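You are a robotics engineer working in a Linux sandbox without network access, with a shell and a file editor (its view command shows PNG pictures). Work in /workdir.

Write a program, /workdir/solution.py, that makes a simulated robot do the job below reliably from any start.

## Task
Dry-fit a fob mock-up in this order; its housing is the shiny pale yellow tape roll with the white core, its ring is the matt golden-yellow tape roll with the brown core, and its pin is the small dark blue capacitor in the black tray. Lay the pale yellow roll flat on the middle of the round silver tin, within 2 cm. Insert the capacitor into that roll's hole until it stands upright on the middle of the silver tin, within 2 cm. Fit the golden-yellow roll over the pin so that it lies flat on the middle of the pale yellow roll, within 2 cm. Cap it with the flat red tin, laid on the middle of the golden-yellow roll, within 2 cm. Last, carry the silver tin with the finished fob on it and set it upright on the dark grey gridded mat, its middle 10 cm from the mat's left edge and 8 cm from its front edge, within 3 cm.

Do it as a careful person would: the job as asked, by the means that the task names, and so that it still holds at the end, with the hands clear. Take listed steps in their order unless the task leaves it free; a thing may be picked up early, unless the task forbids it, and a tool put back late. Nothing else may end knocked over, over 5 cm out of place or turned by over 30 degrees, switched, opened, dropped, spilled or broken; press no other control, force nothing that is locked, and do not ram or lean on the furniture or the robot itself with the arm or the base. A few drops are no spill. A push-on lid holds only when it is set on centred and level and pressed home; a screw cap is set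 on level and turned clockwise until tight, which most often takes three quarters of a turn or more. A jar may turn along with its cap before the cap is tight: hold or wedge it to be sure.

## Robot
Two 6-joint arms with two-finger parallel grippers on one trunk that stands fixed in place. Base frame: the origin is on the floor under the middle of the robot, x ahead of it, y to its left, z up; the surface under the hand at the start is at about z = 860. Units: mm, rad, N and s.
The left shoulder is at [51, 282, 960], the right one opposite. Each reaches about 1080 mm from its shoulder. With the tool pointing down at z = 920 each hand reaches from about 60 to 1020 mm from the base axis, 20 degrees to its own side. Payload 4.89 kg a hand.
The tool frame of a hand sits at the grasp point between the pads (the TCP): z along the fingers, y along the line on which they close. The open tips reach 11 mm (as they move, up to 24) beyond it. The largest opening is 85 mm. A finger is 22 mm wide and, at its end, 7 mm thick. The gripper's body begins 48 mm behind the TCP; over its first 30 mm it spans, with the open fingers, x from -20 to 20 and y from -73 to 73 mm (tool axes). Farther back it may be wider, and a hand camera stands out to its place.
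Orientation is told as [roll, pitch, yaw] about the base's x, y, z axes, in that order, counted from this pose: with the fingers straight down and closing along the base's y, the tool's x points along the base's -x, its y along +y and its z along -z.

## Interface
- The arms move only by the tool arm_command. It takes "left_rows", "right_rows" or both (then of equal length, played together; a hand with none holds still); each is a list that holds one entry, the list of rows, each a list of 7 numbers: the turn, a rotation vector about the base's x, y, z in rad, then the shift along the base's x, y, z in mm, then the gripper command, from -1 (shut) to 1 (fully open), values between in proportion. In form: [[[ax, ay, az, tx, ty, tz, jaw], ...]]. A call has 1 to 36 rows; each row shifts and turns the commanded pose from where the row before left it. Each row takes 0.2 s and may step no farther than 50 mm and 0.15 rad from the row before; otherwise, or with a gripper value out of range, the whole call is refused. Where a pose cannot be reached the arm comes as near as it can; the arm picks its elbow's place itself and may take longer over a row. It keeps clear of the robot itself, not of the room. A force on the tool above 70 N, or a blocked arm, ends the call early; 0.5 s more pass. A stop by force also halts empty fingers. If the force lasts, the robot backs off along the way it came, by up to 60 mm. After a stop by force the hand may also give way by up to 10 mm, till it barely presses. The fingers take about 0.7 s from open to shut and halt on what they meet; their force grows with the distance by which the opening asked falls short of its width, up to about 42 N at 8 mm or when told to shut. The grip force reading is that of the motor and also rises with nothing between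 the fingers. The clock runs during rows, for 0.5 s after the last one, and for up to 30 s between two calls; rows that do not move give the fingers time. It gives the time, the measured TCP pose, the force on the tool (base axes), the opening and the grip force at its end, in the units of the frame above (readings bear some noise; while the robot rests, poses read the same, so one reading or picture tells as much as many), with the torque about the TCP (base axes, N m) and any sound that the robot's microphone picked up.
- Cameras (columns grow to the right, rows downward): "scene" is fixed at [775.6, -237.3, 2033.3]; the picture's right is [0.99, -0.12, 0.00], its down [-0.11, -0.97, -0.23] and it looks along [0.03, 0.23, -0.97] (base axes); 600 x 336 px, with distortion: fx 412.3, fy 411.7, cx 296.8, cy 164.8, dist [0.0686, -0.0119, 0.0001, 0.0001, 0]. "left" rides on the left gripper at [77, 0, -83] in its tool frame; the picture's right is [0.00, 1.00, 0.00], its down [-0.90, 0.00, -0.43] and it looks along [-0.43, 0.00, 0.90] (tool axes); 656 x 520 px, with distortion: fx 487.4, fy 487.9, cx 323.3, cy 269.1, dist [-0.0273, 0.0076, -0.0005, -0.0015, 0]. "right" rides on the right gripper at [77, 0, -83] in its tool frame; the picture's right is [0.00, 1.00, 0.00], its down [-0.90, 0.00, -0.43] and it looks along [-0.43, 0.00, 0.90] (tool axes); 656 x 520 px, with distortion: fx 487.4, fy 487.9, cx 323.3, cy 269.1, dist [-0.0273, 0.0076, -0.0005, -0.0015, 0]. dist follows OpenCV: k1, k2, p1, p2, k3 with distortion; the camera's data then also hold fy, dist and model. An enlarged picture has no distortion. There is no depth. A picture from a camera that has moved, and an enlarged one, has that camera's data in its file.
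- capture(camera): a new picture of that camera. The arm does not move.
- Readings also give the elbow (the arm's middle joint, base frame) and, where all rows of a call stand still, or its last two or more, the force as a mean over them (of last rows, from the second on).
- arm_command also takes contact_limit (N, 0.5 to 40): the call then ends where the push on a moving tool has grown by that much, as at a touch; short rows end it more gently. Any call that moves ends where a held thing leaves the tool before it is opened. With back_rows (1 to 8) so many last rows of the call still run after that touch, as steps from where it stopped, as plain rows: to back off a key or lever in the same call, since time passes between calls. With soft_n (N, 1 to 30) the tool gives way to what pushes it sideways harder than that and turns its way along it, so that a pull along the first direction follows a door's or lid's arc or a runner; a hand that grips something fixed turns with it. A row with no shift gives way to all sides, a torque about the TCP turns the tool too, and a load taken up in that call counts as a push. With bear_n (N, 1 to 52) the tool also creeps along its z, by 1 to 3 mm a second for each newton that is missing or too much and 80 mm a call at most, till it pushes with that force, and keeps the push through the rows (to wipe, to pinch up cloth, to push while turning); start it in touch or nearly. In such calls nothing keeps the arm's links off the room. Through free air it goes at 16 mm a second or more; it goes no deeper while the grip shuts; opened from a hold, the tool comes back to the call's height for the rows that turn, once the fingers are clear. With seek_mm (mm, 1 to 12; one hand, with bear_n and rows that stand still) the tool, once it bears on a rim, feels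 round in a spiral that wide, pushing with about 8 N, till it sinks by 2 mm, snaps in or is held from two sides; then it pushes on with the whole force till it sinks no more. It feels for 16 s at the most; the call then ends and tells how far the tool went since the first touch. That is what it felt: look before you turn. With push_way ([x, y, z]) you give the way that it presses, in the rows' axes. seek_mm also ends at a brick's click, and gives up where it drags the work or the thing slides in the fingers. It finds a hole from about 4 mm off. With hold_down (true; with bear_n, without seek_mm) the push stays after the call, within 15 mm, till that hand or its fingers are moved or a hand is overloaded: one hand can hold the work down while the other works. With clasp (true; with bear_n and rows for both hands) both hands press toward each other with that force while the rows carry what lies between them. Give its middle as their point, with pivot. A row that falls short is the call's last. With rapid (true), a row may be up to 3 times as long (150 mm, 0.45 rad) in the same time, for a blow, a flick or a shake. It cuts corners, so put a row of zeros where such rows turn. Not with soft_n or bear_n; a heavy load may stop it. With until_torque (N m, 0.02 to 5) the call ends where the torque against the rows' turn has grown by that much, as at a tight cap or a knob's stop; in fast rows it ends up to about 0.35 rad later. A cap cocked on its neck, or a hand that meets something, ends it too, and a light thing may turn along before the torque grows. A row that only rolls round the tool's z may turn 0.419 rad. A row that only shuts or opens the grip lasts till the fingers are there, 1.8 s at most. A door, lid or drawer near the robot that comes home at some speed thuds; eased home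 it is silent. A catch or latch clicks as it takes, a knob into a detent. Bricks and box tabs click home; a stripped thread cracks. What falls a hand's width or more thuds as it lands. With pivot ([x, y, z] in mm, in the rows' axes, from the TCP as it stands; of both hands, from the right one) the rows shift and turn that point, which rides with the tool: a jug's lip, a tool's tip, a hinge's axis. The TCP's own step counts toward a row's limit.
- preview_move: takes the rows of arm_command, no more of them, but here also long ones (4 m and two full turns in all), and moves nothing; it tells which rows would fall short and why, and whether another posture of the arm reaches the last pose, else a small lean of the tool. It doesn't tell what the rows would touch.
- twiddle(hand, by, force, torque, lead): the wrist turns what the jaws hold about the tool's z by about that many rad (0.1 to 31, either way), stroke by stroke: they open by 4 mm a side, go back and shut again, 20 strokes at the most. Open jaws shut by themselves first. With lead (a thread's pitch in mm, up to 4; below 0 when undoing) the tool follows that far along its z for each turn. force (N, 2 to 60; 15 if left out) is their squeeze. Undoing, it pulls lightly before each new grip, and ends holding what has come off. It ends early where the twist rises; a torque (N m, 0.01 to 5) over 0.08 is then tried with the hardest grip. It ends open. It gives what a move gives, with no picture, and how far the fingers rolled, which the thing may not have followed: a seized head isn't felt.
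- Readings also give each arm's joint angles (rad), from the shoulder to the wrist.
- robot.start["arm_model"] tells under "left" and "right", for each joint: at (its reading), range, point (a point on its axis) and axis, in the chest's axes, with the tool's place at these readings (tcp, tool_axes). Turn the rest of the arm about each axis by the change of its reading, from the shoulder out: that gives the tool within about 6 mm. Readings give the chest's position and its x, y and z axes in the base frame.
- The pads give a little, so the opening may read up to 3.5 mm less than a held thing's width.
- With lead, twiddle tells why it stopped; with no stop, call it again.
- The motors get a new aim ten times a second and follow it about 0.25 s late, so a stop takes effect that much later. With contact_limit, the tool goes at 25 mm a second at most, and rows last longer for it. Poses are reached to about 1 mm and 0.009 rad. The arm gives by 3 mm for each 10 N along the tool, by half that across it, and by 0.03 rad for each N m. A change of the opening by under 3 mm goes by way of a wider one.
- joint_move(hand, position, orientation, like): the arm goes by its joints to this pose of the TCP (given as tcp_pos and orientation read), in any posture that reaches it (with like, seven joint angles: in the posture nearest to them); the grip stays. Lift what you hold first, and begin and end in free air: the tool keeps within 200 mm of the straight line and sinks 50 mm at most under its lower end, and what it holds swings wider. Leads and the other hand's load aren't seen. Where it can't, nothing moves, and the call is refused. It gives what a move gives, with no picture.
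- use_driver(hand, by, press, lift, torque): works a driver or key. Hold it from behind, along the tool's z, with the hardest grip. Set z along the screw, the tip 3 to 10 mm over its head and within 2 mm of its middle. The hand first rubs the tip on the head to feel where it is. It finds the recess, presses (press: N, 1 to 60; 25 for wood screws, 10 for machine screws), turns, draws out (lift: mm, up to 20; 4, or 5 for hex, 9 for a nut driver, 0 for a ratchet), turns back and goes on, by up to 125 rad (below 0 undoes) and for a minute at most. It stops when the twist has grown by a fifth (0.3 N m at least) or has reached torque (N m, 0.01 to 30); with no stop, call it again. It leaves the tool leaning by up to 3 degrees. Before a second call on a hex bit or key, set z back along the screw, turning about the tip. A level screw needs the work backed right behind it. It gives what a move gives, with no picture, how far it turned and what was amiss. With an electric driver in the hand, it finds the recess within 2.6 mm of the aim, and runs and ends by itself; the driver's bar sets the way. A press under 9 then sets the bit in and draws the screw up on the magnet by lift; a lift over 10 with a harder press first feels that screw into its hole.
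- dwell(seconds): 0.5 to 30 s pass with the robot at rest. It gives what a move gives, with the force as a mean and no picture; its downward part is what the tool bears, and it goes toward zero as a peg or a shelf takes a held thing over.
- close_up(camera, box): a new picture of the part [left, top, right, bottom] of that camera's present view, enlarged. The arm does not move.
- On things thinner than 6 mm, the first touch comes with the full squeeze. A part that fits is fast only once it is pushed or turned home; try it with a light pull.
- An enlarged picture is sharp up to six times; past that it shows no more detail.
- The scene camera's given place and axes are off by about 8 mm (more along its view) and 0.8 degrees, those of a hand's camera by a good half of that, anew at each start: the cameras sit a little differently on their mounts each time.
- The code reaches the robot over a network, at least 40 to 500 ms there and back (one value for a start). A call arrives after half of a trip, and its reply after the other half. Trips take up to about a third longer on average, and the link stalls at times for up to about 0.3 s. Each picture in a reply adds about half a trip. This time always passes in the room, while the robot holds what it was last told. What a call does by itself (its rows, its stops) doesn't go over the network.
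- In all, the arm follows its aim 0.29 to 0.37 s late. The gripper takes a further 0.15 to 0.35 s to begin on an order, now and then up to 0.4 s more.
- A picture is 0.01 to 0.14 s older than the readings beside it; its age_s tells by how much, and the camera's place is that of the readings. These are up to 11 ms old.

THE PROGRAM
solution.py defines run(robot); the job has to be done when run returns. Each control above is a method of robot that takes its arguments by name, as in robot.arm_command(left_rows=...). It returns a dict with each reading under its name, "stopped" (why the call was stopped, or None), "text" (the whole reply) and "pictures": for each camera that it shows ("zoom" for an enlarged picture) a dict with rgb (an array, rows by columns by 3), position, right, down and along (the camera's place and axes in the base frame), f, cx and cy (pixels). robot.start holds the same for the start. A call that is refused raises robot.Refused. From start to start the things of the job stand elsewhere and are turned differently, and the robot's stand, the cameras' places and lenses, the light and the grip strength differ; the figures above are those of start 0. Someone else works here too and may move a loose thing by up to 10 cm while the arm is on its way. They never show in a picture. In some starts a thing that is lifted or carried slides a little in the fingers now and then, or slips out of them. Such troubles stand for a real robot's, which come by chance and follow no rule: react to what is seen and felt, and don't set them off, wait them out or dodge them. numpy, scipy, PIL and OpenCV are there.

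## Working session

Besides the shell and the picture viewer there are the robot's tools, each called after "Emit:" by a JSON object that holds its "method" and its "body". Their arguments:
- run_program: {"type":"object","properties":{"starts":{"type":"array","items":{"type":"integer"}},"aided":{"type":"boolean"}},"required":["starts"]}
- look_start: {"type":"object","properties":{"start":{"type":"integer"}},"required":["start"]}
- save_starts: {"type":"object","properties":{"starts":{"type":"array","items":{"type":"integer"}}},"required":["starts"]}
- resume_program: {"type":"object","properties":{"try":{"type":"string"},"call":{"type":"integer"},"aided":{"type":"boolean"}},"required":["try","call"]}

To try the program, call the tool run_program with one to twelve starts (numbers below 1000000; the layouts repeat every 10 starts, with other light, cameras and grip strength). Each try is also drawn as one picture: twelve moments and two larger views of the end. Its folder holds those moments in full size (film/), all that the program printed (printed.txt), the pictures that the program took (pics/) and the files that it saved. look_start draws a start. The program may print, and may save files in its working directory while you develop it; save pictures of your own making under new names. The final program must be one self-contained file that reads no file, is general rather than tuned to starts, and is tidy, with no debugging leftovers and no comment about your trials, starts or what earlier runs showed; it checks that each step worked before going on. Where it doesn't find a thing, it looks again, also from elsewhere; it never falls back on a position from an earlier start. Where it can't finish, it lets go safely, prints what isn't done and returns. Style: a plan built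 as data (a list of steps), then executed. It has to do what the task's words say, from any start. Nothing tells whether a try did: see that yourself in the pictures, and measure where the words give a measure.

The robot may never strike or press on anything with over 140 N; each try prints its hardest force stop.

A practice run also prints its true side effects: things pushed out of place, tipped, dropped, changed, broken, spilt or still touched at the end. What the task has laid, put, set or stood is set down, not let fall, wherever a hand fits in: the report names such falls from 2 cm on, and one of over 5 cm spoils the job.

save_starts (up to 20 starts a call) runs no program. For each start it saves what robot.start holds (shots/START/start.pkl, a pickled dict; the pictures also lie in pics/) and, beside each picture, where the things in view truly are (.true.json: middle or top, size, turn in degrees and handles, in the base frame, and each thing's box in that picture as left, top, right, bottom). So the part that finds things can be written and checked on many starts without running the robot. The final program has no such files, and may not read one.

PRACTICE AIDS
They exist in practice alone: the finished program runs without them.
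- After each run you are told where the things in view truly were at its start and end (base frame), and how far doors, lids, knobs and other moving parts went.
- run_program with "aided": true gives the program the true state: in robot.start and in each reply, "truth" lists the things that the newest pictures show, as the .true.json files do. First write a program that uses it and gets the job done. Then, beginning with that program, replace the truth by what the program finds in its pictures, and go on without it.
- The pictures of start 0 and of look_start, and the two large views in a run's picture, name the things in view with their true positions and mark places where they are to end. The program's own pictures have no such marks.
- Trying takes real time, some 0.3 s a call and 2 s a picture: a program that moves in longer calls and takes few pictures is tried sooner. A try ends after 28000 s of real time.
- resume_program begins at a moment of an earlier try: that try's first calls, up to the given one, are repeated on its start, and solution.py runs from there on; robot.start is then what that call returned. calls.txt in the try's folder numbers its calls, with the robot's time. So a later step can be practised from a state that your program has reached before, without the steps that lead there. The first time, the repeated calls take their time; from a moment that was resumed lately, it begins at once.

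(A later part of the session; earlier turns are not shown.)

View /tmp/m0.png

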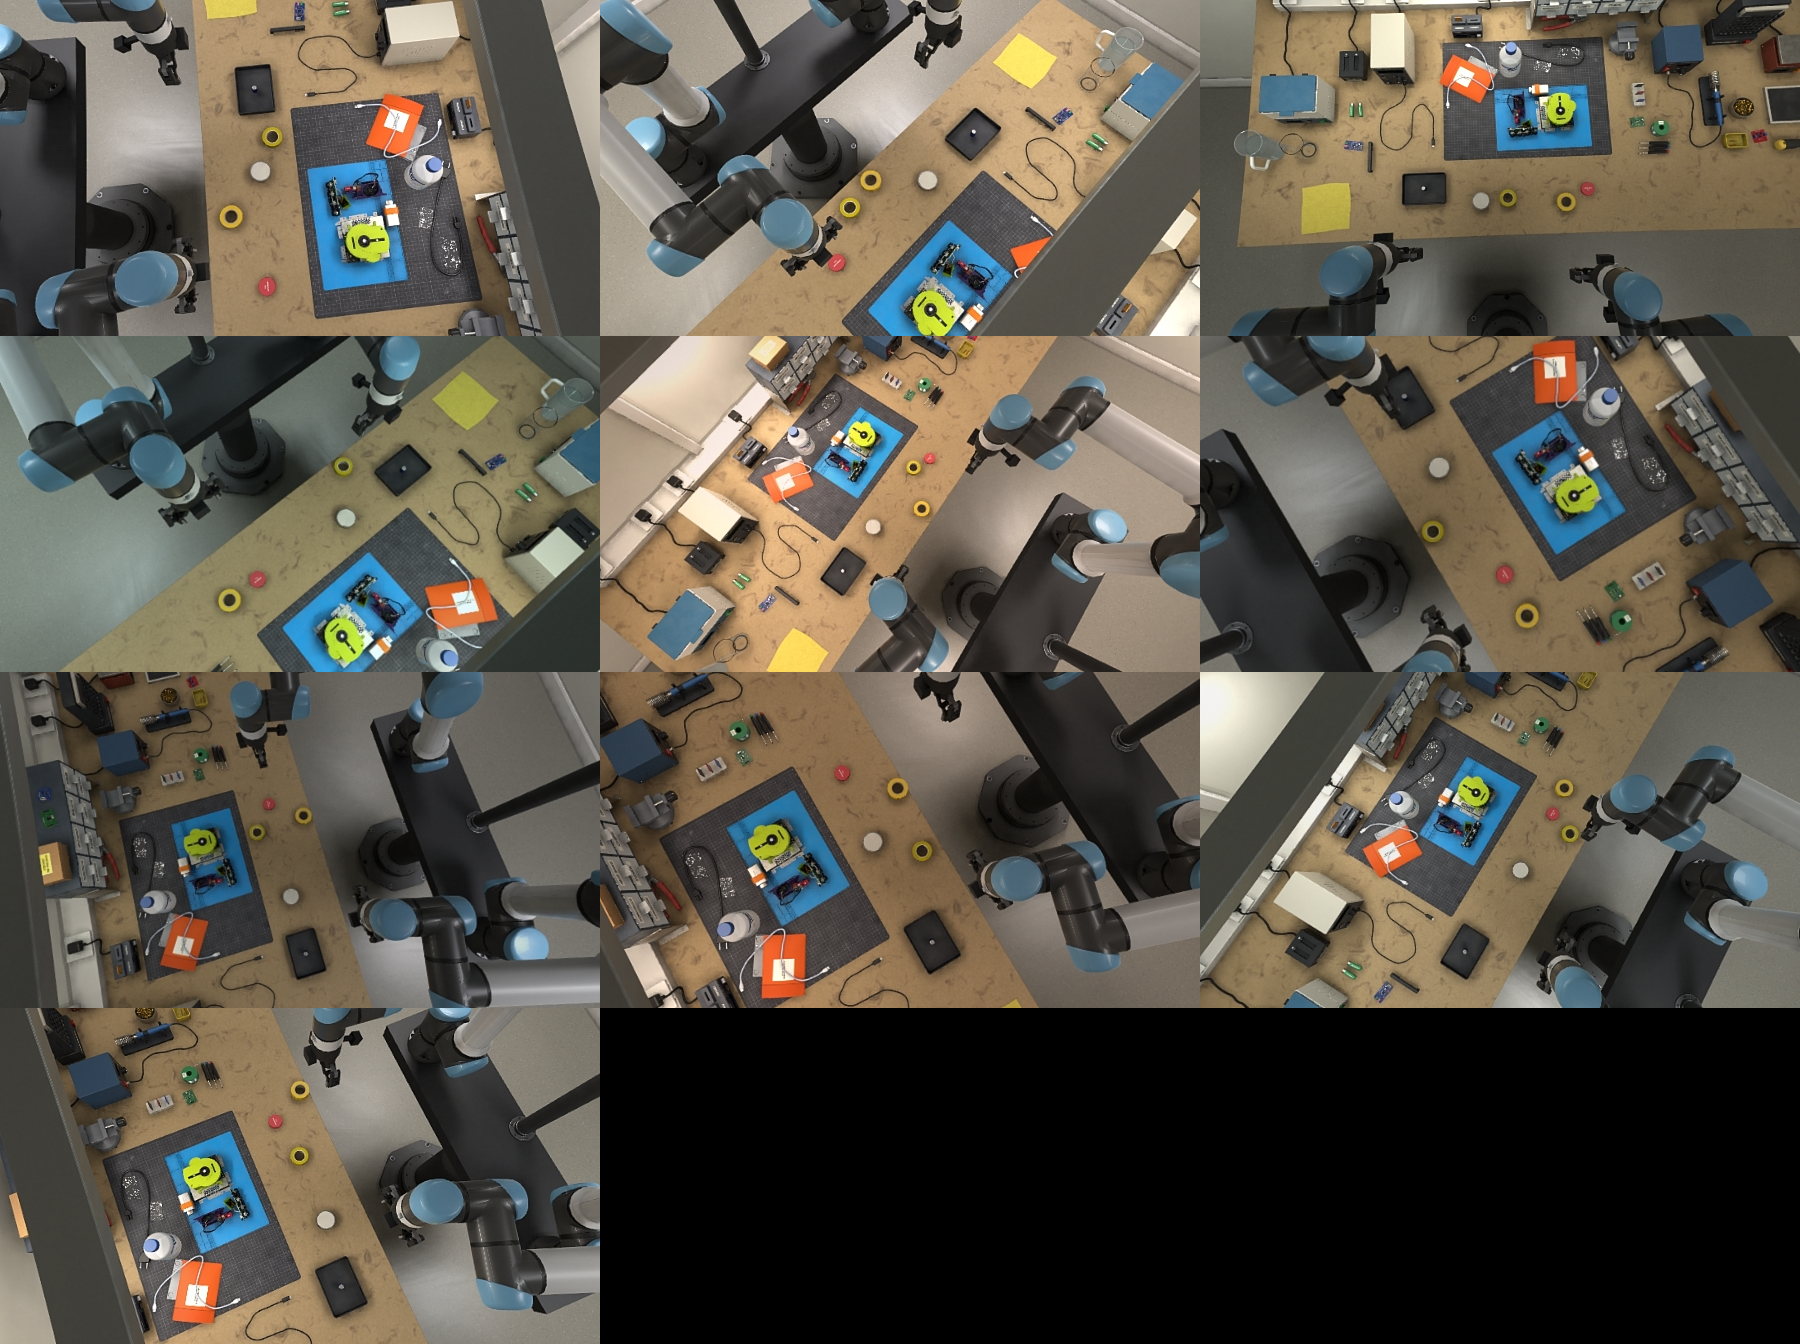

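View /tmp/m1.png

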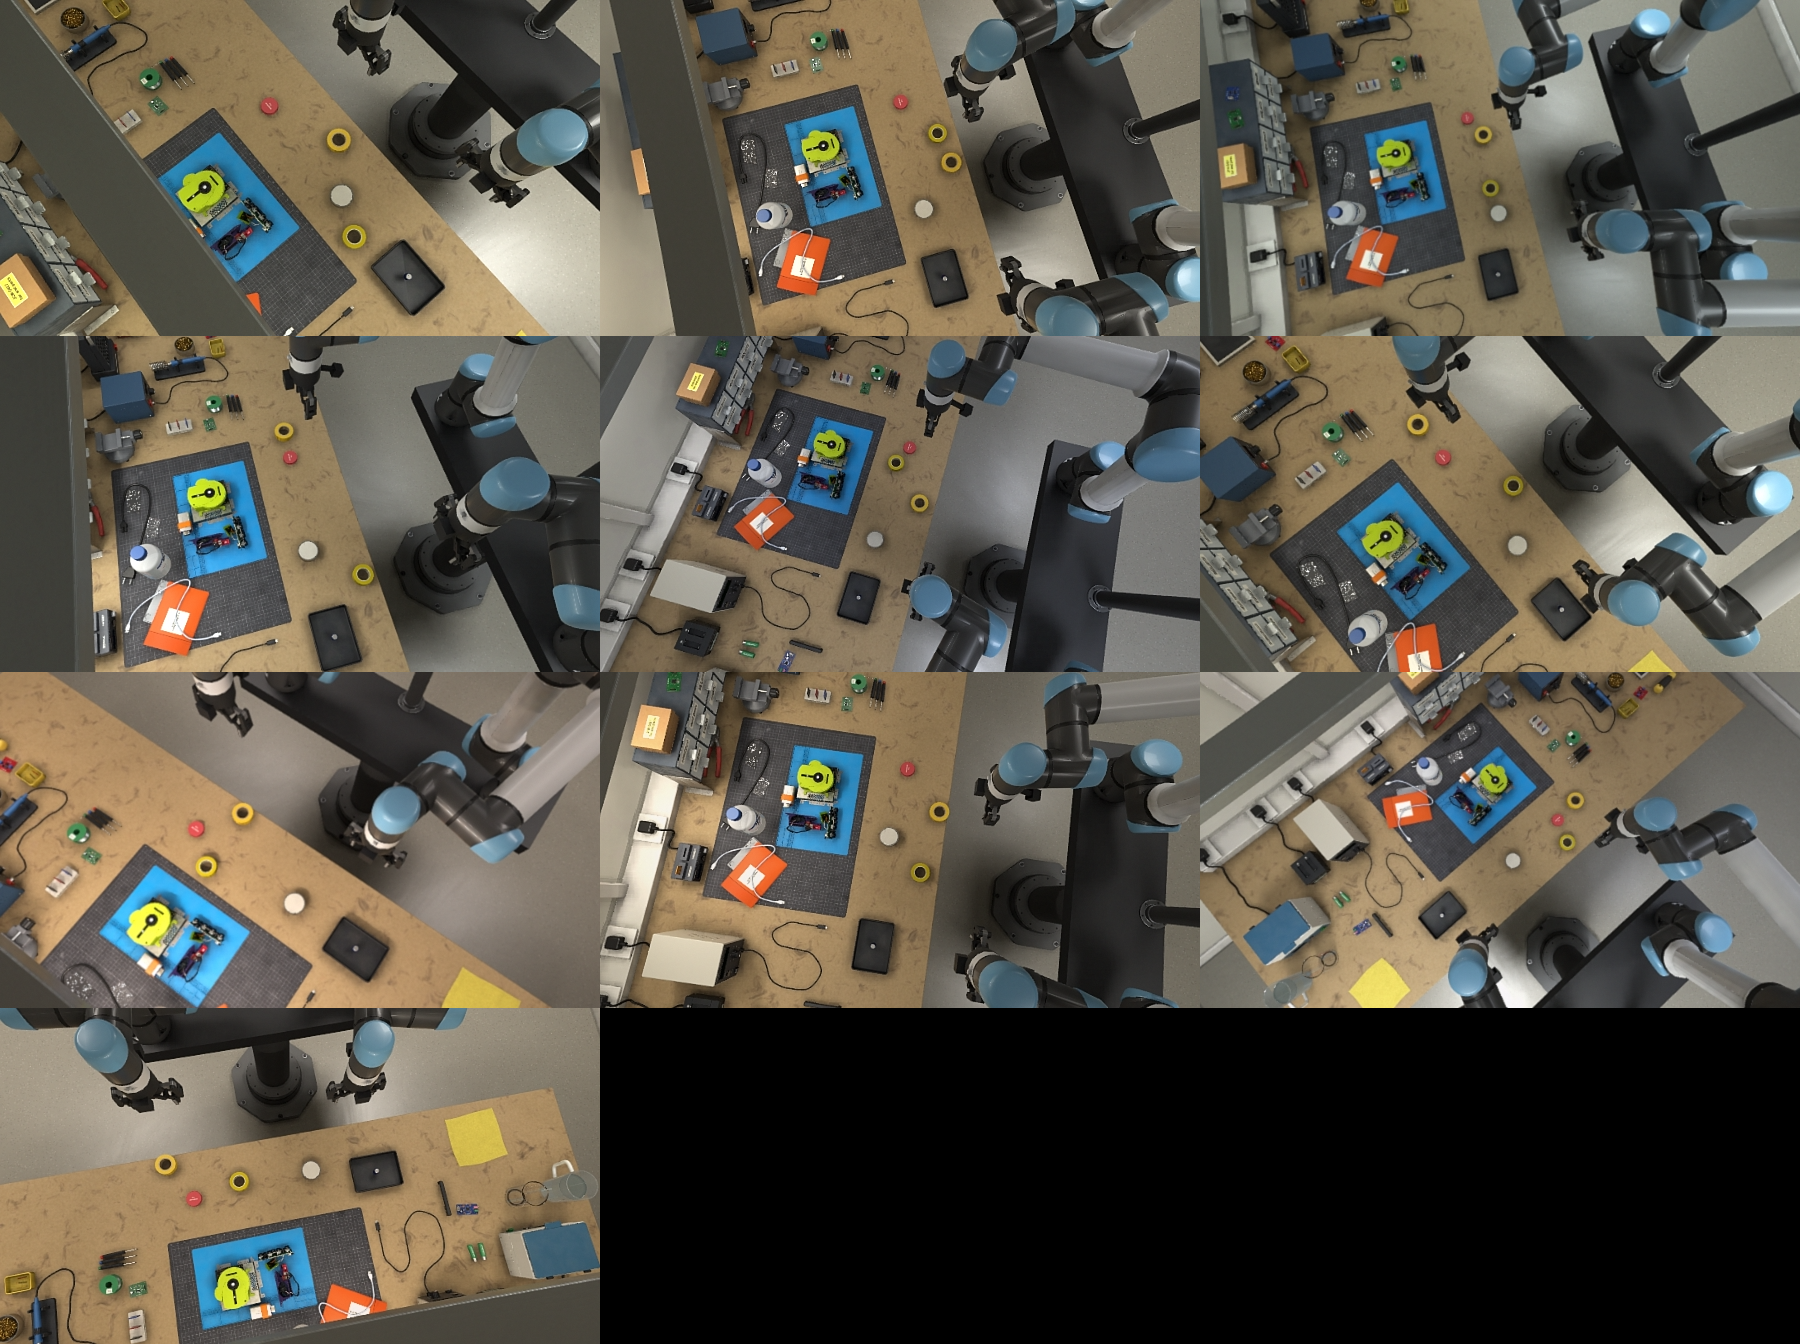

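```bash
cd /workdir; cat > solution.py <<'EOF'
import numpy as np, pickle, time
from scipy.spatial.transform import Rotation as Ro
R0=np.diag([-1.,1,-1])
def run(robot):
    st={'r':robot.start}
    shots=[]
    def pose(h):
        r=st['r']; return np.array(r[h+'_tcp_pos']), Ro.from_euler('xyz',r[h+'_orientation'])
    def go(h,p,eul=(0,0,0),jaw=1,**k):
        p0,r0=pose(h); d=np.array(p)-p0; w=(Ro.from_euler('xyz',eul)*r0.inv()).as_rotvec()
        n=int(max(1,np.ceil(np.linalg.norm(d)/45),np.ceil(np.linalg.norm(w)/.14)))
        t=time.time()
        r=robot.arm_command(**{h+'_rows':[[list(w/n)+list(d/n)+[jaw]]*n]},**k)
        st['r']=r
        print('go',h,np.round(p),eul,'->',r[h+'_tcp_pos'],r[h+'_orientation'],r['stopped'],list(r['pictures']),r['clock'],round(time.time()-t,2))
        return r
    def cap(c):
        t=time.time(); r=robot.capture(camera=c); print('cap',c,round(time.time()-t,2),list(r.keys()),r['text'][:300]); shots.append(r); return r
    T={t['name']:t for t in robot.start['truth']}
    print(list(T))
    r=robot.close_up(camera='scene',box=[200,50,350,200]); print(r['text']); print({k:(v.shape if k=='rgb' else v) for k,v in r['pictures']['zoom'].items()}); shots.append(r)
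    r=robot.close_up(camera='scene',box=[180,30,360,330]); print({k:(v.shape if k=='rgb' else v) for k,v in r['pictures']['zoom'].items()}); shots.append(r)
    for n,h in (('capacitor','left'),('heat tape roll','left'),('alcohol pad tin','left')):
        c=T[n]['centre']
        r=go(h,[c[0],c[1],980]); cap(h)
        r=go(h,[c[0],c[1],925]); cap(h)
    print(r['text'])
    r=robot.close_up(camera='left',box=[170,160,480,470]); print({k:(v.shape if k=='rgb' else v) for k,v in r['pictures']['zoom'].items()}); shots.append(r)
    c=T['alcohol pad tin']['centre']
    go('left',[c[0]-90,c[1]+40,935],(0,-0.6,0)); cap('left')
    print(robot.preview_move(left_rows=[[[0,0,0,400,0,0,1]]]))
    go('left',[550,300,1100])
    for n,h in (('insulating tape','right'),('flux tin','right')):
        c=T[n]['centre']
        r=go(h,[c[0],c[1],980]); cap(h)
        r=go(h,[c[0],c[1],915]); cap(h)
    go('right',[c[0]-90,c[1],925],(0,-0.6,0)); cap('right')
    go('right',[c[0]-90,c[1],925])
    for jaw in (1,0.41,0.13,-0.65,-1):
        go('right',[c[0]-90,c[1],895],jaw=jaw)
        go('right',[c[0]-90,c[1],895],jaw=jaw)
        cap('right')
        r=robot.arm_command(right_rows=[[[0,0,0,0,0,-1,jaw]]*30],contact_limit=4); st['r']=r
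        print(jaw,r['text'])
    go('right',[c[0]-90,c[1],1000])
    pickle.dump(shots,open('shots.pkl','wb'))
EOF
```

```text
(no output)
```

Emit:
{"method": "run_program", "body": {"starts": [0], "aided": true}}

```text
start 0: the program ran to its end; ended at 65 s after 51 calls; force stops 0; side effects: none; picture: runs/002_start0/film.png
truly, at the start (base frame, mm): heat tape roll middle [757.0, 125.0, 870.0], turned -82.0 degrees; alcohol pad tin middle [713.0, 26.0, 871.0], turned -83.0 degrees; capacitor middle [720.0, 280.0, 879.0], turned -90.0 degrees; insulating tape middle [620.0, -93.0, 869.0], turned 167.0 degrees; flux tin middle [700.0, -290.0, 864.0], turned -90.0 degrees; gridded bench mat middle [1044.0, -87.0, 861.0], turned -90.0 degrees; flux tin lid middle [700.0, -290.0, 867.0], turned -90.0 degrees; antistatic tray middle [720.0, 280.0, 871.0], turned -90.0 degrees; supply lead plug middle [888.0, 250.0, 863.0], turned -90.0 degrees; antistatic brush middle [840.0, 470.0, 868.0], turned 0.0 degrees; card loader board middle [940.0, -213.0, 882.0], turned -88.0 degrees
truly, at the end (base frame, mm): heat tape roll middle [757.0, 125.0, 870.0], turned -82.0 degrees; alcohol pad tin middle [713.0, 26.0, 871.0], turned -83.0 degrees; capacitor middle [720.0, 280.0, 879.0], turned -90.0 degrees; insulating tape middle [620.0, -93.0, 869.0], turned 167.0 degrees; flux tin middle [700.0, -290.0, 864.0], turned -90.0 degrees; gridded bench mat middle [1044.0, -87.0, 861.0], turned -90.0 degrees; flux tin lid middle [700.0, -290.0, 867.0], turned -90.0 degrees; antistatic tray middle [720.0, 280.0, 871.0], turned -90.0 degrees; fine screwdriver middle [821.0, -526.0, 865.0], turned 92.0 degrees; card loader board middle [940.0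, -213.0, 882.0], turned -88.0 degrees; disc hub middle [970.0, -203.0, 919.0], turned to -0.0 degrees (shut 0.0, open 360.0); four-port controller board middle [926.0, -74.0, 882.0], turned -90.0 degrees; perforated steel shield middle [973.0, -190.0, 871.0], turned -90.0 degrees; printed drive tray middle [980.0, -205.0, 897.0], turned -90.0 degrees; antistatic brush middle [840.0, 470.0, 868.0], turned 0.0 degrees; silicone soldering mat middle [964.0, -147.0, 864.0], turned -89.0 degrees
truly, parts that move: reset lever turns from 0 (shut) to 22 (open) degrees: -0 at the start, -0 to -0 on the way, -0 at the end; fan rotor turns from 0 (shut) to 360 (open) degrees: 0 at the start, 0 to 0 on the way, 0 at the end; disc hub turns from 0 (shut) to 360 (open) degrees: -0 at the start, -0 to -0 on the way, -0 at the end; fan push switch slides from 0 (shut) to 3 (open) mm: -0 at the start, -0 to -0 on the way, -0 at the end
.9, -289.9, 894.5] [0.0, 0.0, 0.0] None [] 52.5 3.14
go right [ 610. -290.  895.] (0, 0, 0) -> [610.5, -289.9, 894.4] [0.0, 0.0, 0.0] None [] 53.6 1.43
cap right 1.5 ['stopped', 'text', 'taken', 'truth', 'pictures'] taken
-0.65 clock: 57.3
left_tcp_pos: [549.5, 298.7, 1100.7]
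left_orientation: [0.002, -0.002, 0.004]
left_wrist_force: [-0.4, -0.5, -0.4]
left_wrist_torque: [-0.01, -0.03, 0.0]
left_gripper_width: 85.0
left_grasp_force: 0.0
left_joint angles: [-0.024, -0.009, 0.0, 1.688, 1.681, 1.573, -0.021]
left_elbow: [54.3, 411.8, 1382.7]
right_tcp_pos: [610.9, -290.0, 884.1]
right_orientation: [0.0, 0.0, 0.0]
right_wrist_force: [-0.2, 0.5, 0.3]
right_wrist_torque: [-0.01, 0.02, -0.01]
right_gripper_width: 15.0
right_grasp_force: 0.0
right_joint angles: [-0.007, 0.328, 0.0, 1.888, 2.218, 1.571, -0.007]
right_elbow: [198.2, -416.9, 1362.8]
right joints allow a turn about the tool's z of: [2.967, -2.967]
chest position: [-0.0, 0.0, 959.8]
chest axes: [[1.0, 0.0, 0.0], [0.0, 1.0, 0.0], [0.0, 0.0, 1.0]]
stopped in row 14 (right hand): the force on the tool changed by as much as was asked; the commanded pose now lies on the row's line, as far along as the tool got
go right [ 610. -290.  895.] (0, 0, 0) -> [610.9, -290.0, 895.1] [0.0, 0.0, 0.0] None [] 59.1 2.81
go right [ 610. -290.  895.] (0, 0, 0) -> [609.6, -289.9, 895.0] [0.0, 0.0, 0.0] None [] 60.1 1.49
cap right 1.7 ['stopped', 'text', 'taken', 'truth', 'pictures'] taken
-1 clock: 63.8
left_tcp_pos: [549.5, 298.7, 1100.7]
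left_orientation: [0.002, -0.002, 0.004]
left_wrist_force: [0.1, 0.5, -0.4]
left_wrist_torque: [0.0, 0.01, 0.03]
left_gripper_width: 85.0
left_grasp_force: 0.1
left_joint angles: [-0.024, -0.009, 0.0, 1.688, 1.681, 1.573, -0.021]
left_elbow: [54.3, 411.8, 1382.7]
right_tcp_pos: [608.8, -289.9, 883.9]
right_orientation: [0.0, 0.0, 0.0]
right_wrist_force: [-0.5, -0.4, -0.1]
right_wrist_torque: [-0.01, -0.02, 0.04]
right_gripper_width: 0.1
right_grasp_force: 30.3
right_joint angles: [-0.007, 0.325, 0.0, 1.895, 2.22, 1.571, -0.007]
right_elbow: [198.1, -414.1, 1363.9]
right joints allow a turn about the tool's z of: [2.967, -2.967]
chest position: [-0.0, 0.0, 959.8]
chest axes: [[1.0, 0.0, 0.0], [0.0, 1.0, 0.0], [0.0, 0.0, 1.0]]
stopped in row 14 (right hand): the force on the tool changed by as much as was asked; the commanded pose now lies on the row's line, as far along as the tool got
go right [ 610. -290. 1000.] (0, 0, 0) -> [610.4, -290.1, 998.9] [0.002, -0.002, 0.0] None [] 65.3 2.73
```

```bash
cd /workdir; ls runs/002_start0 runs/002_start0/pics; grep -v -E "^(left|right)_(wrist_t|elbow|grasp)|^chest" runs/002_start0/printed.txt | cut -c1-900 | head -150; cat runs/002_start0/calls.txt | head
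```

```text
runs/002_start0:
calls.txt
film
film.png
pics
printed.txt
shots.pkl
solution.py

runs/002_start0/pics:
000_left.json
000_left.png
000_right.json
000_right.png
000_scene.json
000_scene.png
001_zoom.json
001_zoom.png
002_zoom.json
002_zoom.png
004_left.json
004_left.png
006_left.json
006_left.png
009_left.json
009_left.png
011_left.json
011_left.png
013_left.json
013_left.png
015_left.json
015_left.png
016_zoom.json
016_zoom.png
019_left.json
019_left.png
024_right.json
024_right.png
026_right.json
026_right.png
028_right.json
028_right.png
031_right.json
031_right.png
033_right.json
033_right.png
038_right.json
038_right.png
043_right.json
043_right.png
048_right.json
048_right.png
053_right.json
053_right.png
058_right.json
058_right.png
['heat tape roll', 'alcohol pad tin', 'capacitor', 'insulating tape', 'flux tin', 'gridded bench mat', 'flux tin lid', 'antistatic tray', 'supply lead plug', 'antistatic brush', 'card loader board']
2.22 times; it has an f, cx and cy of its own
{'position': array([ 775.6, -237.3, 2033.3]), 'right': array([ 0.9931, -0.1169,  0.    ]), 'down': array([-0.1137, -0.966 , -0.232 ]), 'along': array([ 0.0271,  0.2304, -0.9727]), 'f': 914.9, 'cx': 347.9, 'cy': 253.6, 'age_s': 0.021, 'rgb': (332, 600, 3)}
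{'position': array([ 775.6, -237.3, 2033.3]), 'right': array([ 0.9931, -0.1169,  0.    ]), 'down': array([-0.1137, -0.966 , -0.232 ]), 'along': array([ 0.0271,  0.2304, -0.9727]), 'f': 459.7, 'cx': 329.5, 'cy': 149.3, 'age_s': 0.049, 'rgb': (332, 600, 3)}
go left [720. 280. 980.] (0, 0, 0) -> [719.6, 278.2, 979.4] [0.0, 0.002, 0.0] None [] 2.3 1.95
cap left 1.37 ['stopped', 'text', 'taken', 'truth', 'pictures'] taken
go left [720. 280. 925.] (0, 0, 0) -> [720.0, 281.1, 926.3] [0.0, 0.0, 0.0] None [] 3.9 1.66
cap left 1.34 ['stopped', 'text', 'taken', 'truth', 'pictures'] taken
go left [757. 125. 980.] (0, 0, 0) -> [756.1, 125.5, 979.8] [0.002, 0.0, 0.0] None [] 5.8 2.16
cap left 1.7 ['stopped', 'text', 'taken', 'truth', 'pictures'] taken
go left [757. 125. 925.] (0, 0, 0) -> [757.8, 126.4, 925.3] [0.0, 0.0, 0.0] None [] 7.3 1.41
cap left 1.36 ['stopped', 'text', 'taken', 'truth', 'pictures'] taken
go left [713.  26. 980.] (0, 0, 0) -> [712.9, 24.8, 979.9] [0.002, -0.002, 0.0] None [] 9.1 1.71
cap left 1.36 ['stopped', 'text', 'taken', 'truth', 'pictures'] taken
go left [713.  26. 925.] (0, 0, 0) -> [713.7, 25.8, 924.8] [0.0, 0.0, 0.0] None [] 10.6 1.41
cap left 1.36 ['stopped', 'text', 'taken', 'truth', 'pictures'] taken
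clock: 10.6
left_tcp_pos: [713.7, 25.8, 924.8]
left_orientation: [0.0, 0.0, 0.0]
left_wrist_force: [0.6, 0.3, 0.2]
left_gripper_width: 85.0
left_joint angles: [0.367, 0.71, 0.0, 1.161, 1.871, 1.571, 0.367]
right_tcp_pos: [563.1, -233.4, 1122.7]
right_orientation: [0.0, 0.0, 0.0]
right_wrist_force: [-0.4, -0.3, 0.0]
right_gripper_width: 85.3
right_joint angles: [0.103, 0.066, 0.0, 1.553, 1.62, 1.571, 0.103]
left joints allow a turn about the tool's z of: [3.316, -2.618]
{'position': array([ 637.4,   25.5, 1006.6]), 'right': array([-4.0e-04,  1.0e+00, -1.9e-03]), 'down': array([0.9033, 0.0012, 0.4291]), 'along': array([ 0.4291, -0.0015, -0.9033]), 'f': 813.8, 'cx': 324.4, 'cy': 182.7, 'age_s': 0.023, 'rgb': (521, 656, 3)}
go left [623.  66. 935.] (0, -0.6, 0) -> [623.7, 67.4, 935.5] [-0.003, -0.598, -0.005] None [] 13.0 2.58
cap left 1.54 ['stopped', 'text', 'taken', 'truth', 'pictures'] taken
{'stopped': None, 'text': 'every row is in reach', 'every row is in reach': '', 'truth': [{'name': 'heat tape roll', 'centre': [757.0, 125.0, 870.0], 'size': [58.0, 58.0, 20.0], 'yaw': -82.0, 'tilt': 0, 'foot_top_z': [860.0, 880.0]}, {'name': 'alcohol pad tin', 'centre': [713.0, 26.0, 871.0], 'size': [60.0, 58.0, 23.0], 'yaw': -83.0, 'tilt': 0, 'foot_top_z': [860.0, 883.0]}, {'name': 'capacitor', 'centre': [720.0, 280.0, 879.0], 'size': [15.0, 15.0, 31.0], 'yaw': -90.0, 'tilt': 0, 'foot_top_z': [864.0, 895.0]}, {'name': 'insulating tape', 'centre': [620.0, -93.0, 869.0], 'size': [62.0, 62.0, 19.0], 'yaw': 167.0, 'tilt': 0, 'foot_top_z': [860.0, 879.0]}, {'name': 'flux tin', 'centre': [700.0, -290.0, 864.0], 'size': [48.0, 48.0, 8.0], 'yaw': -90.0, 'tilt': 0, 'foot_top_z': [860.0, 868.0]}, {'name': 'gridded bench mat', 'centre': [1044.0, -87.0, 861.0], 'size': [600.0, 450.0, 2.0], 'yaw':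 
go left [ 550  300 1100] (0, 0, 0) -> [549.4, 298.8, 1100.0] [0.0, -0.005, 0.004] None [] 15.7 2.8
go right [620. -93. 980.] (0, 0, 0) -> [621.1, -93.2, 980.5] [-0.001, 0.002, 0.0] None [] 17.6 2.39
cap right 1.83 ['stopped', 'text', 'taken', 'truth', 'pictures'] taken
go right [620. -93. 915.] (0, 0, 0) -> [620.1, -92.1, 913.4] [0.0, 0.0, 0.0] None [] 19.1 1.57
cap right 1.38 ['stopped', 'text', 'taken', 'truth', 'pictures'] taken
go right [ 700. -290.  980.] (0, 0, 0) -> [699.3, -290.5, 980.7] [0.004, 0.0, 0.0] None [] 21.2 2.14
cap right 1.57 ['stopped', 'text', 'taken', 'truth', 'pictures'] taken
go right [ 700. -290.  915.] (0, 0, 0) -> [700.0, -291.1, 914.3] [0.0, 0.0, 0.0] None [] 22.8 1.6
cap right 1.84 ['stopped', 'text', 'taken', 'truth', 'pictures'] taken
go right [ 610. -290.  925.] (0, -0.6, 0) -> [609.5, -289.3, 925.1] [-0.004, -0.604, 0.0] None [] 24.9 2.07
cap right 1.37 ['stopped', 'text', 'taken', 'truth', 'pictures'] taken
go right [ 610. -290.  925.] (0, 0, 0) -> [609.6, -289.6, 926.1] [0.0, 0.003, 0.0] None [] 27.0 2.32
go right [ 610. -290.  895.] (0, 0, 0) -> [611.1, -290.0, 894.4] [0.0, 0.0, 0.0] None [] 28.1 1.19
go right [ 610. -290.  895.] (0, 0, 0) -> [610.1, -289.7, 894.6] [-0.001, -0.002, 0.0] None [] 29.2 2.19
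cap right 1.51 ['stopped', 'text', 'taken', 'truth', 'pictures'] taken
1 clock: 36.0
left_tcp_pos: [549.5, 298.8, 1100.8]
left_orientation: [0.002, -0.002, 0.004]
left_wrist_force: [-0.1, 0.5, -0.5]
left_gripper_width: 85.0
left_joint angles: [-0.024, -0.009, 0.0, 1.688, 1.681, 1.573, -0.021]
right_tcp_pos: [609.6, -290.6, 870.7]
right_orientation: [0.0, -0.002, 0.0]
right_wrist_force: [0.3, 0.2, 0.3]
right_gripper_width: 85.3
right_joint angles: [-0.009, 0.346, 0.0, 1.908, 2.255, 1.571, -0.009]
right joints allow a turn about the tool's z of: [2.967, -2.967]
stopped in row 29 (right hand): the force on the tool changed by as much as was asked; the commanded pose now lies on the row's line, as far along as the tool got
go right [ 610. -290.  895.] (0, 0, 0) -> [609.7, -289.6, 894.8] [0.0, -0.002, 0.0] None [] 37.7 2.71
go right [ 610. -290.  895.] (0, 0, 0) -> [610.9, -289.7, 894.7] [0.0, -0.002, 0.0] None [] 38.8 1.25
cap right 1.75 ['stopped', 'text', 'taken', 'truth', 'pictures'] taken
0.41 clock: 43.6
left_tcp_pos: [549.5, 298.8, 1100.8]
left_orientation: [0.002, -0.002, 0.004]
left_wrist_force: [-0.3, -0.1, -0.4]
left_gripper_width: 85.0
left_joint angles: [-0.024, -0.009, 0.0, 1.688, 1.681, 1.573, -0.021]
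right_tcp_pos: [610.1, -290.6, 878.8]
right_orientation: [0.0, -0.002, 0.0]
right_wrist_force: [0.5, -0.7, 1.2]
right_gripper_width: 60.2
right_joint angles: [-0.009, 0.333, 0.0, 1.899, 2.234, 1.571, -0.009]
right joints allow a turn about the tool's z of: [2.967, -2.967]
stopped in row 20 (right hand): the force on the tool changed by as much as was asked; the commanded pose now lies on the row's line, as far along as the tool got
go right [ 610. -290.  895.] (0, 0, 0) -> [610.1, -289.7, 894.9] [0.002, 0.007, 0.0] None [] 45.4 2.86
go right [ 610. -290.  895.] (0, 0, 0) -> [610.0, -289.7, 894.9] [0.0, -0.002, 0.0] None [] 46.5 1.27
cap right 1.61 ['stopped', 'text', 'taken', 'truth', 'pictures'] taken
0.13 clock: 50.7
left_tcp_pos: [549.5, 298.7, 1100.7]
left_orientation: [0.002, -0.002, 0.004]
left_wrist_force: [0.5, 0.4, 0.8]
left_gripper_width: 85.0
left_joint angles: [-0.024, -0.009, 0.0, 1.688, 1.681, 1.573, -0.021]
right_tcp_pos: [610.2, -289.9, 881.2]
right_orientation: [0.0, 0.0, 0.0]
right_wrist_force: [0.8, 0.0, 0.0]
right_gripper_width: 48.4
right_joint angles: [-0.007, 0.332, 0.0, 1.894, 2.225, 1.571, -0.007]
right joints allow a turn about the tool's z of: [2.967, -2.967]
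stopped in row 17 (right hand): the force on the tool changed by as much as was asked; the commanded pose now lies on the row's line, as far along as the tool got
go right [ 610. -290.  895.] (0, 0, 0) -> [608.9, -289.9, 894.5] [0.0, 0.0, 0.0] None [] 52.5 3.14
go right [ 610. -290.  895.] (0, 0, 0) -> [610.5, -289.9, 894.4] [0.0, 0.0, 0.0] None [] 53.6 1.43
cap right 1.5 ['stopped', 'text', 'taken', 'truth', 'pictures'] taken
-0.65 clock: 57.3
left_tcp_pos: [549.5, 298.7, 1100.7]
left_orientation: [0.002, -0.002, 0.004]
left_wrist_force: [-0.4, -0.5, -0.4]
left_gripper_width: 85.0
left_joint angles: [-0.024, -0.009, 0.0, 1.688, 1.681, 1.573, -0.021]
right_tcp_pos: [610.9, -290.0, 884.1]
right_orientation: [0.0, 0.0, 0.0]
right_wrist_force: [-0.2, 0.5, 0.3]
right_gripper_width: 15.0
right_joint angles: [-0.007, 0.328, 0.0, 1.888, 2.218, 1.571, -0.007]
right joints allow a turn about the tool's z of: [2.967, -2.967]
stopped in row 14 (right hand): the force on the tool changed by as much as was asked; the commanded pose now lies on the row's line, as far along as the tool got
go right [ 610. -290.  895.] (0, 0, 0) -> [610.9, -290.0, 895.1] [0.0, 0.0, 0.0] None [] 59.1 2.81
go right [ 610. -290.  895.] (0, 0, 0) -> [609.6, -289.9, 895.0] [0.0, 0.0, 0.0] None [] 60.1 1.49
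cap right 1.7 ['stopped', 'text', 'taken', 'truth', 'pictures'] taken
-1 clock: 63.8
left_tcp_pos: [549.5, 298.7, 1100.7]
left_orientation: [0.002, -0.002, 0.004]
left_wrist_force: [0.1, 0.5, -0.4]
left_gripper_width: 85.0
left_joint angles: [-0.024, -0.009, 0.0, 1.688, 1.681, 1.573, -0.021]
right_tcp_pos: [608.8, -289.9, 883.9]
right_orientation: [0.0, 0.0, 0.0]
right_wrist_force: [-0.5, -0.4, -0.1]
right_gripper_width: 0.1
right_joint angles: [-0.007, 0.325, 0.0, 1.895, 2.22, 1.571, -0.007]
right joints allow a turn about the tool's z of: [2.967, -2.967]
stopped in row 14 (right hand): the force on the tool changed by as much as was asked; the commanded pose now lies on the row's line, as far along as the tool got
go right [ 610. -290. 1000.] (0, 0, 0) -> [610.4, -290.1, 998.9] [0.002, -0.002, 0.0] None [] 65.3 2.73
1 0.1 s close_up
2 0.4 s close_up
3 2.3 s arm_command
4 2.5 s capture
5 3.9 s arm_command
6 4.0 s capture
7 5.8 s arm_command
8 6.0 s capture
9 7.3 s arm_command
10 7.5 s capture
```

```bash
cd /workdir; mkdir -p dev; cat > dev/mont.py <<'EOF'
import sys
from PIL import Image, ImageDraw
def mont(files,out,cols=3,scale=1.0):
    ims=[Image.open(f).convert('RGB') for f in files]
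    w=max(i.width for i in ims); h=max(i.height for i in ims)
    rows=(len(ims)+cols-1)//cols
    W=Image.new('RGB',(w*cols,h*rows))
    for k,(i,f) in enumerate(zip(ims,files)):
        ImageDraw.Draw(i).text((4,4),'/'.join(f.split('/')[-3:]),fill=(0,255,0))
        W.paste(i,(w*(k%cols),h*(k//cols)))
    if scale!=1: W=W.resize((int(W.width*scale),int(W.height*scale)),Image.LANCZOS)
    W.save(out)
if __name__=='__main__':
    mont(sys.argv[4:],sys.argv[1],int(sys.argv[2]),float(sys.argv[3]))
EOF
cd runs/002_start0/pics; python3 /workdir/dev/mont.py /tmp/a.png 3 1 001_zoom.png 004_left.png 006_left.png 009_left.png 011_left.png 013_left.png 015_left.png 016_zoom.png 019_left.png;  python3 /workdir/dev/mont.py /tmp/b.png 3 1 024_right.png 026_right.png 028_right.png 031_right.png 033_right.png 038_right.png 043_right.png 053_right.png 058_right.png
```

```text
(no output)
```

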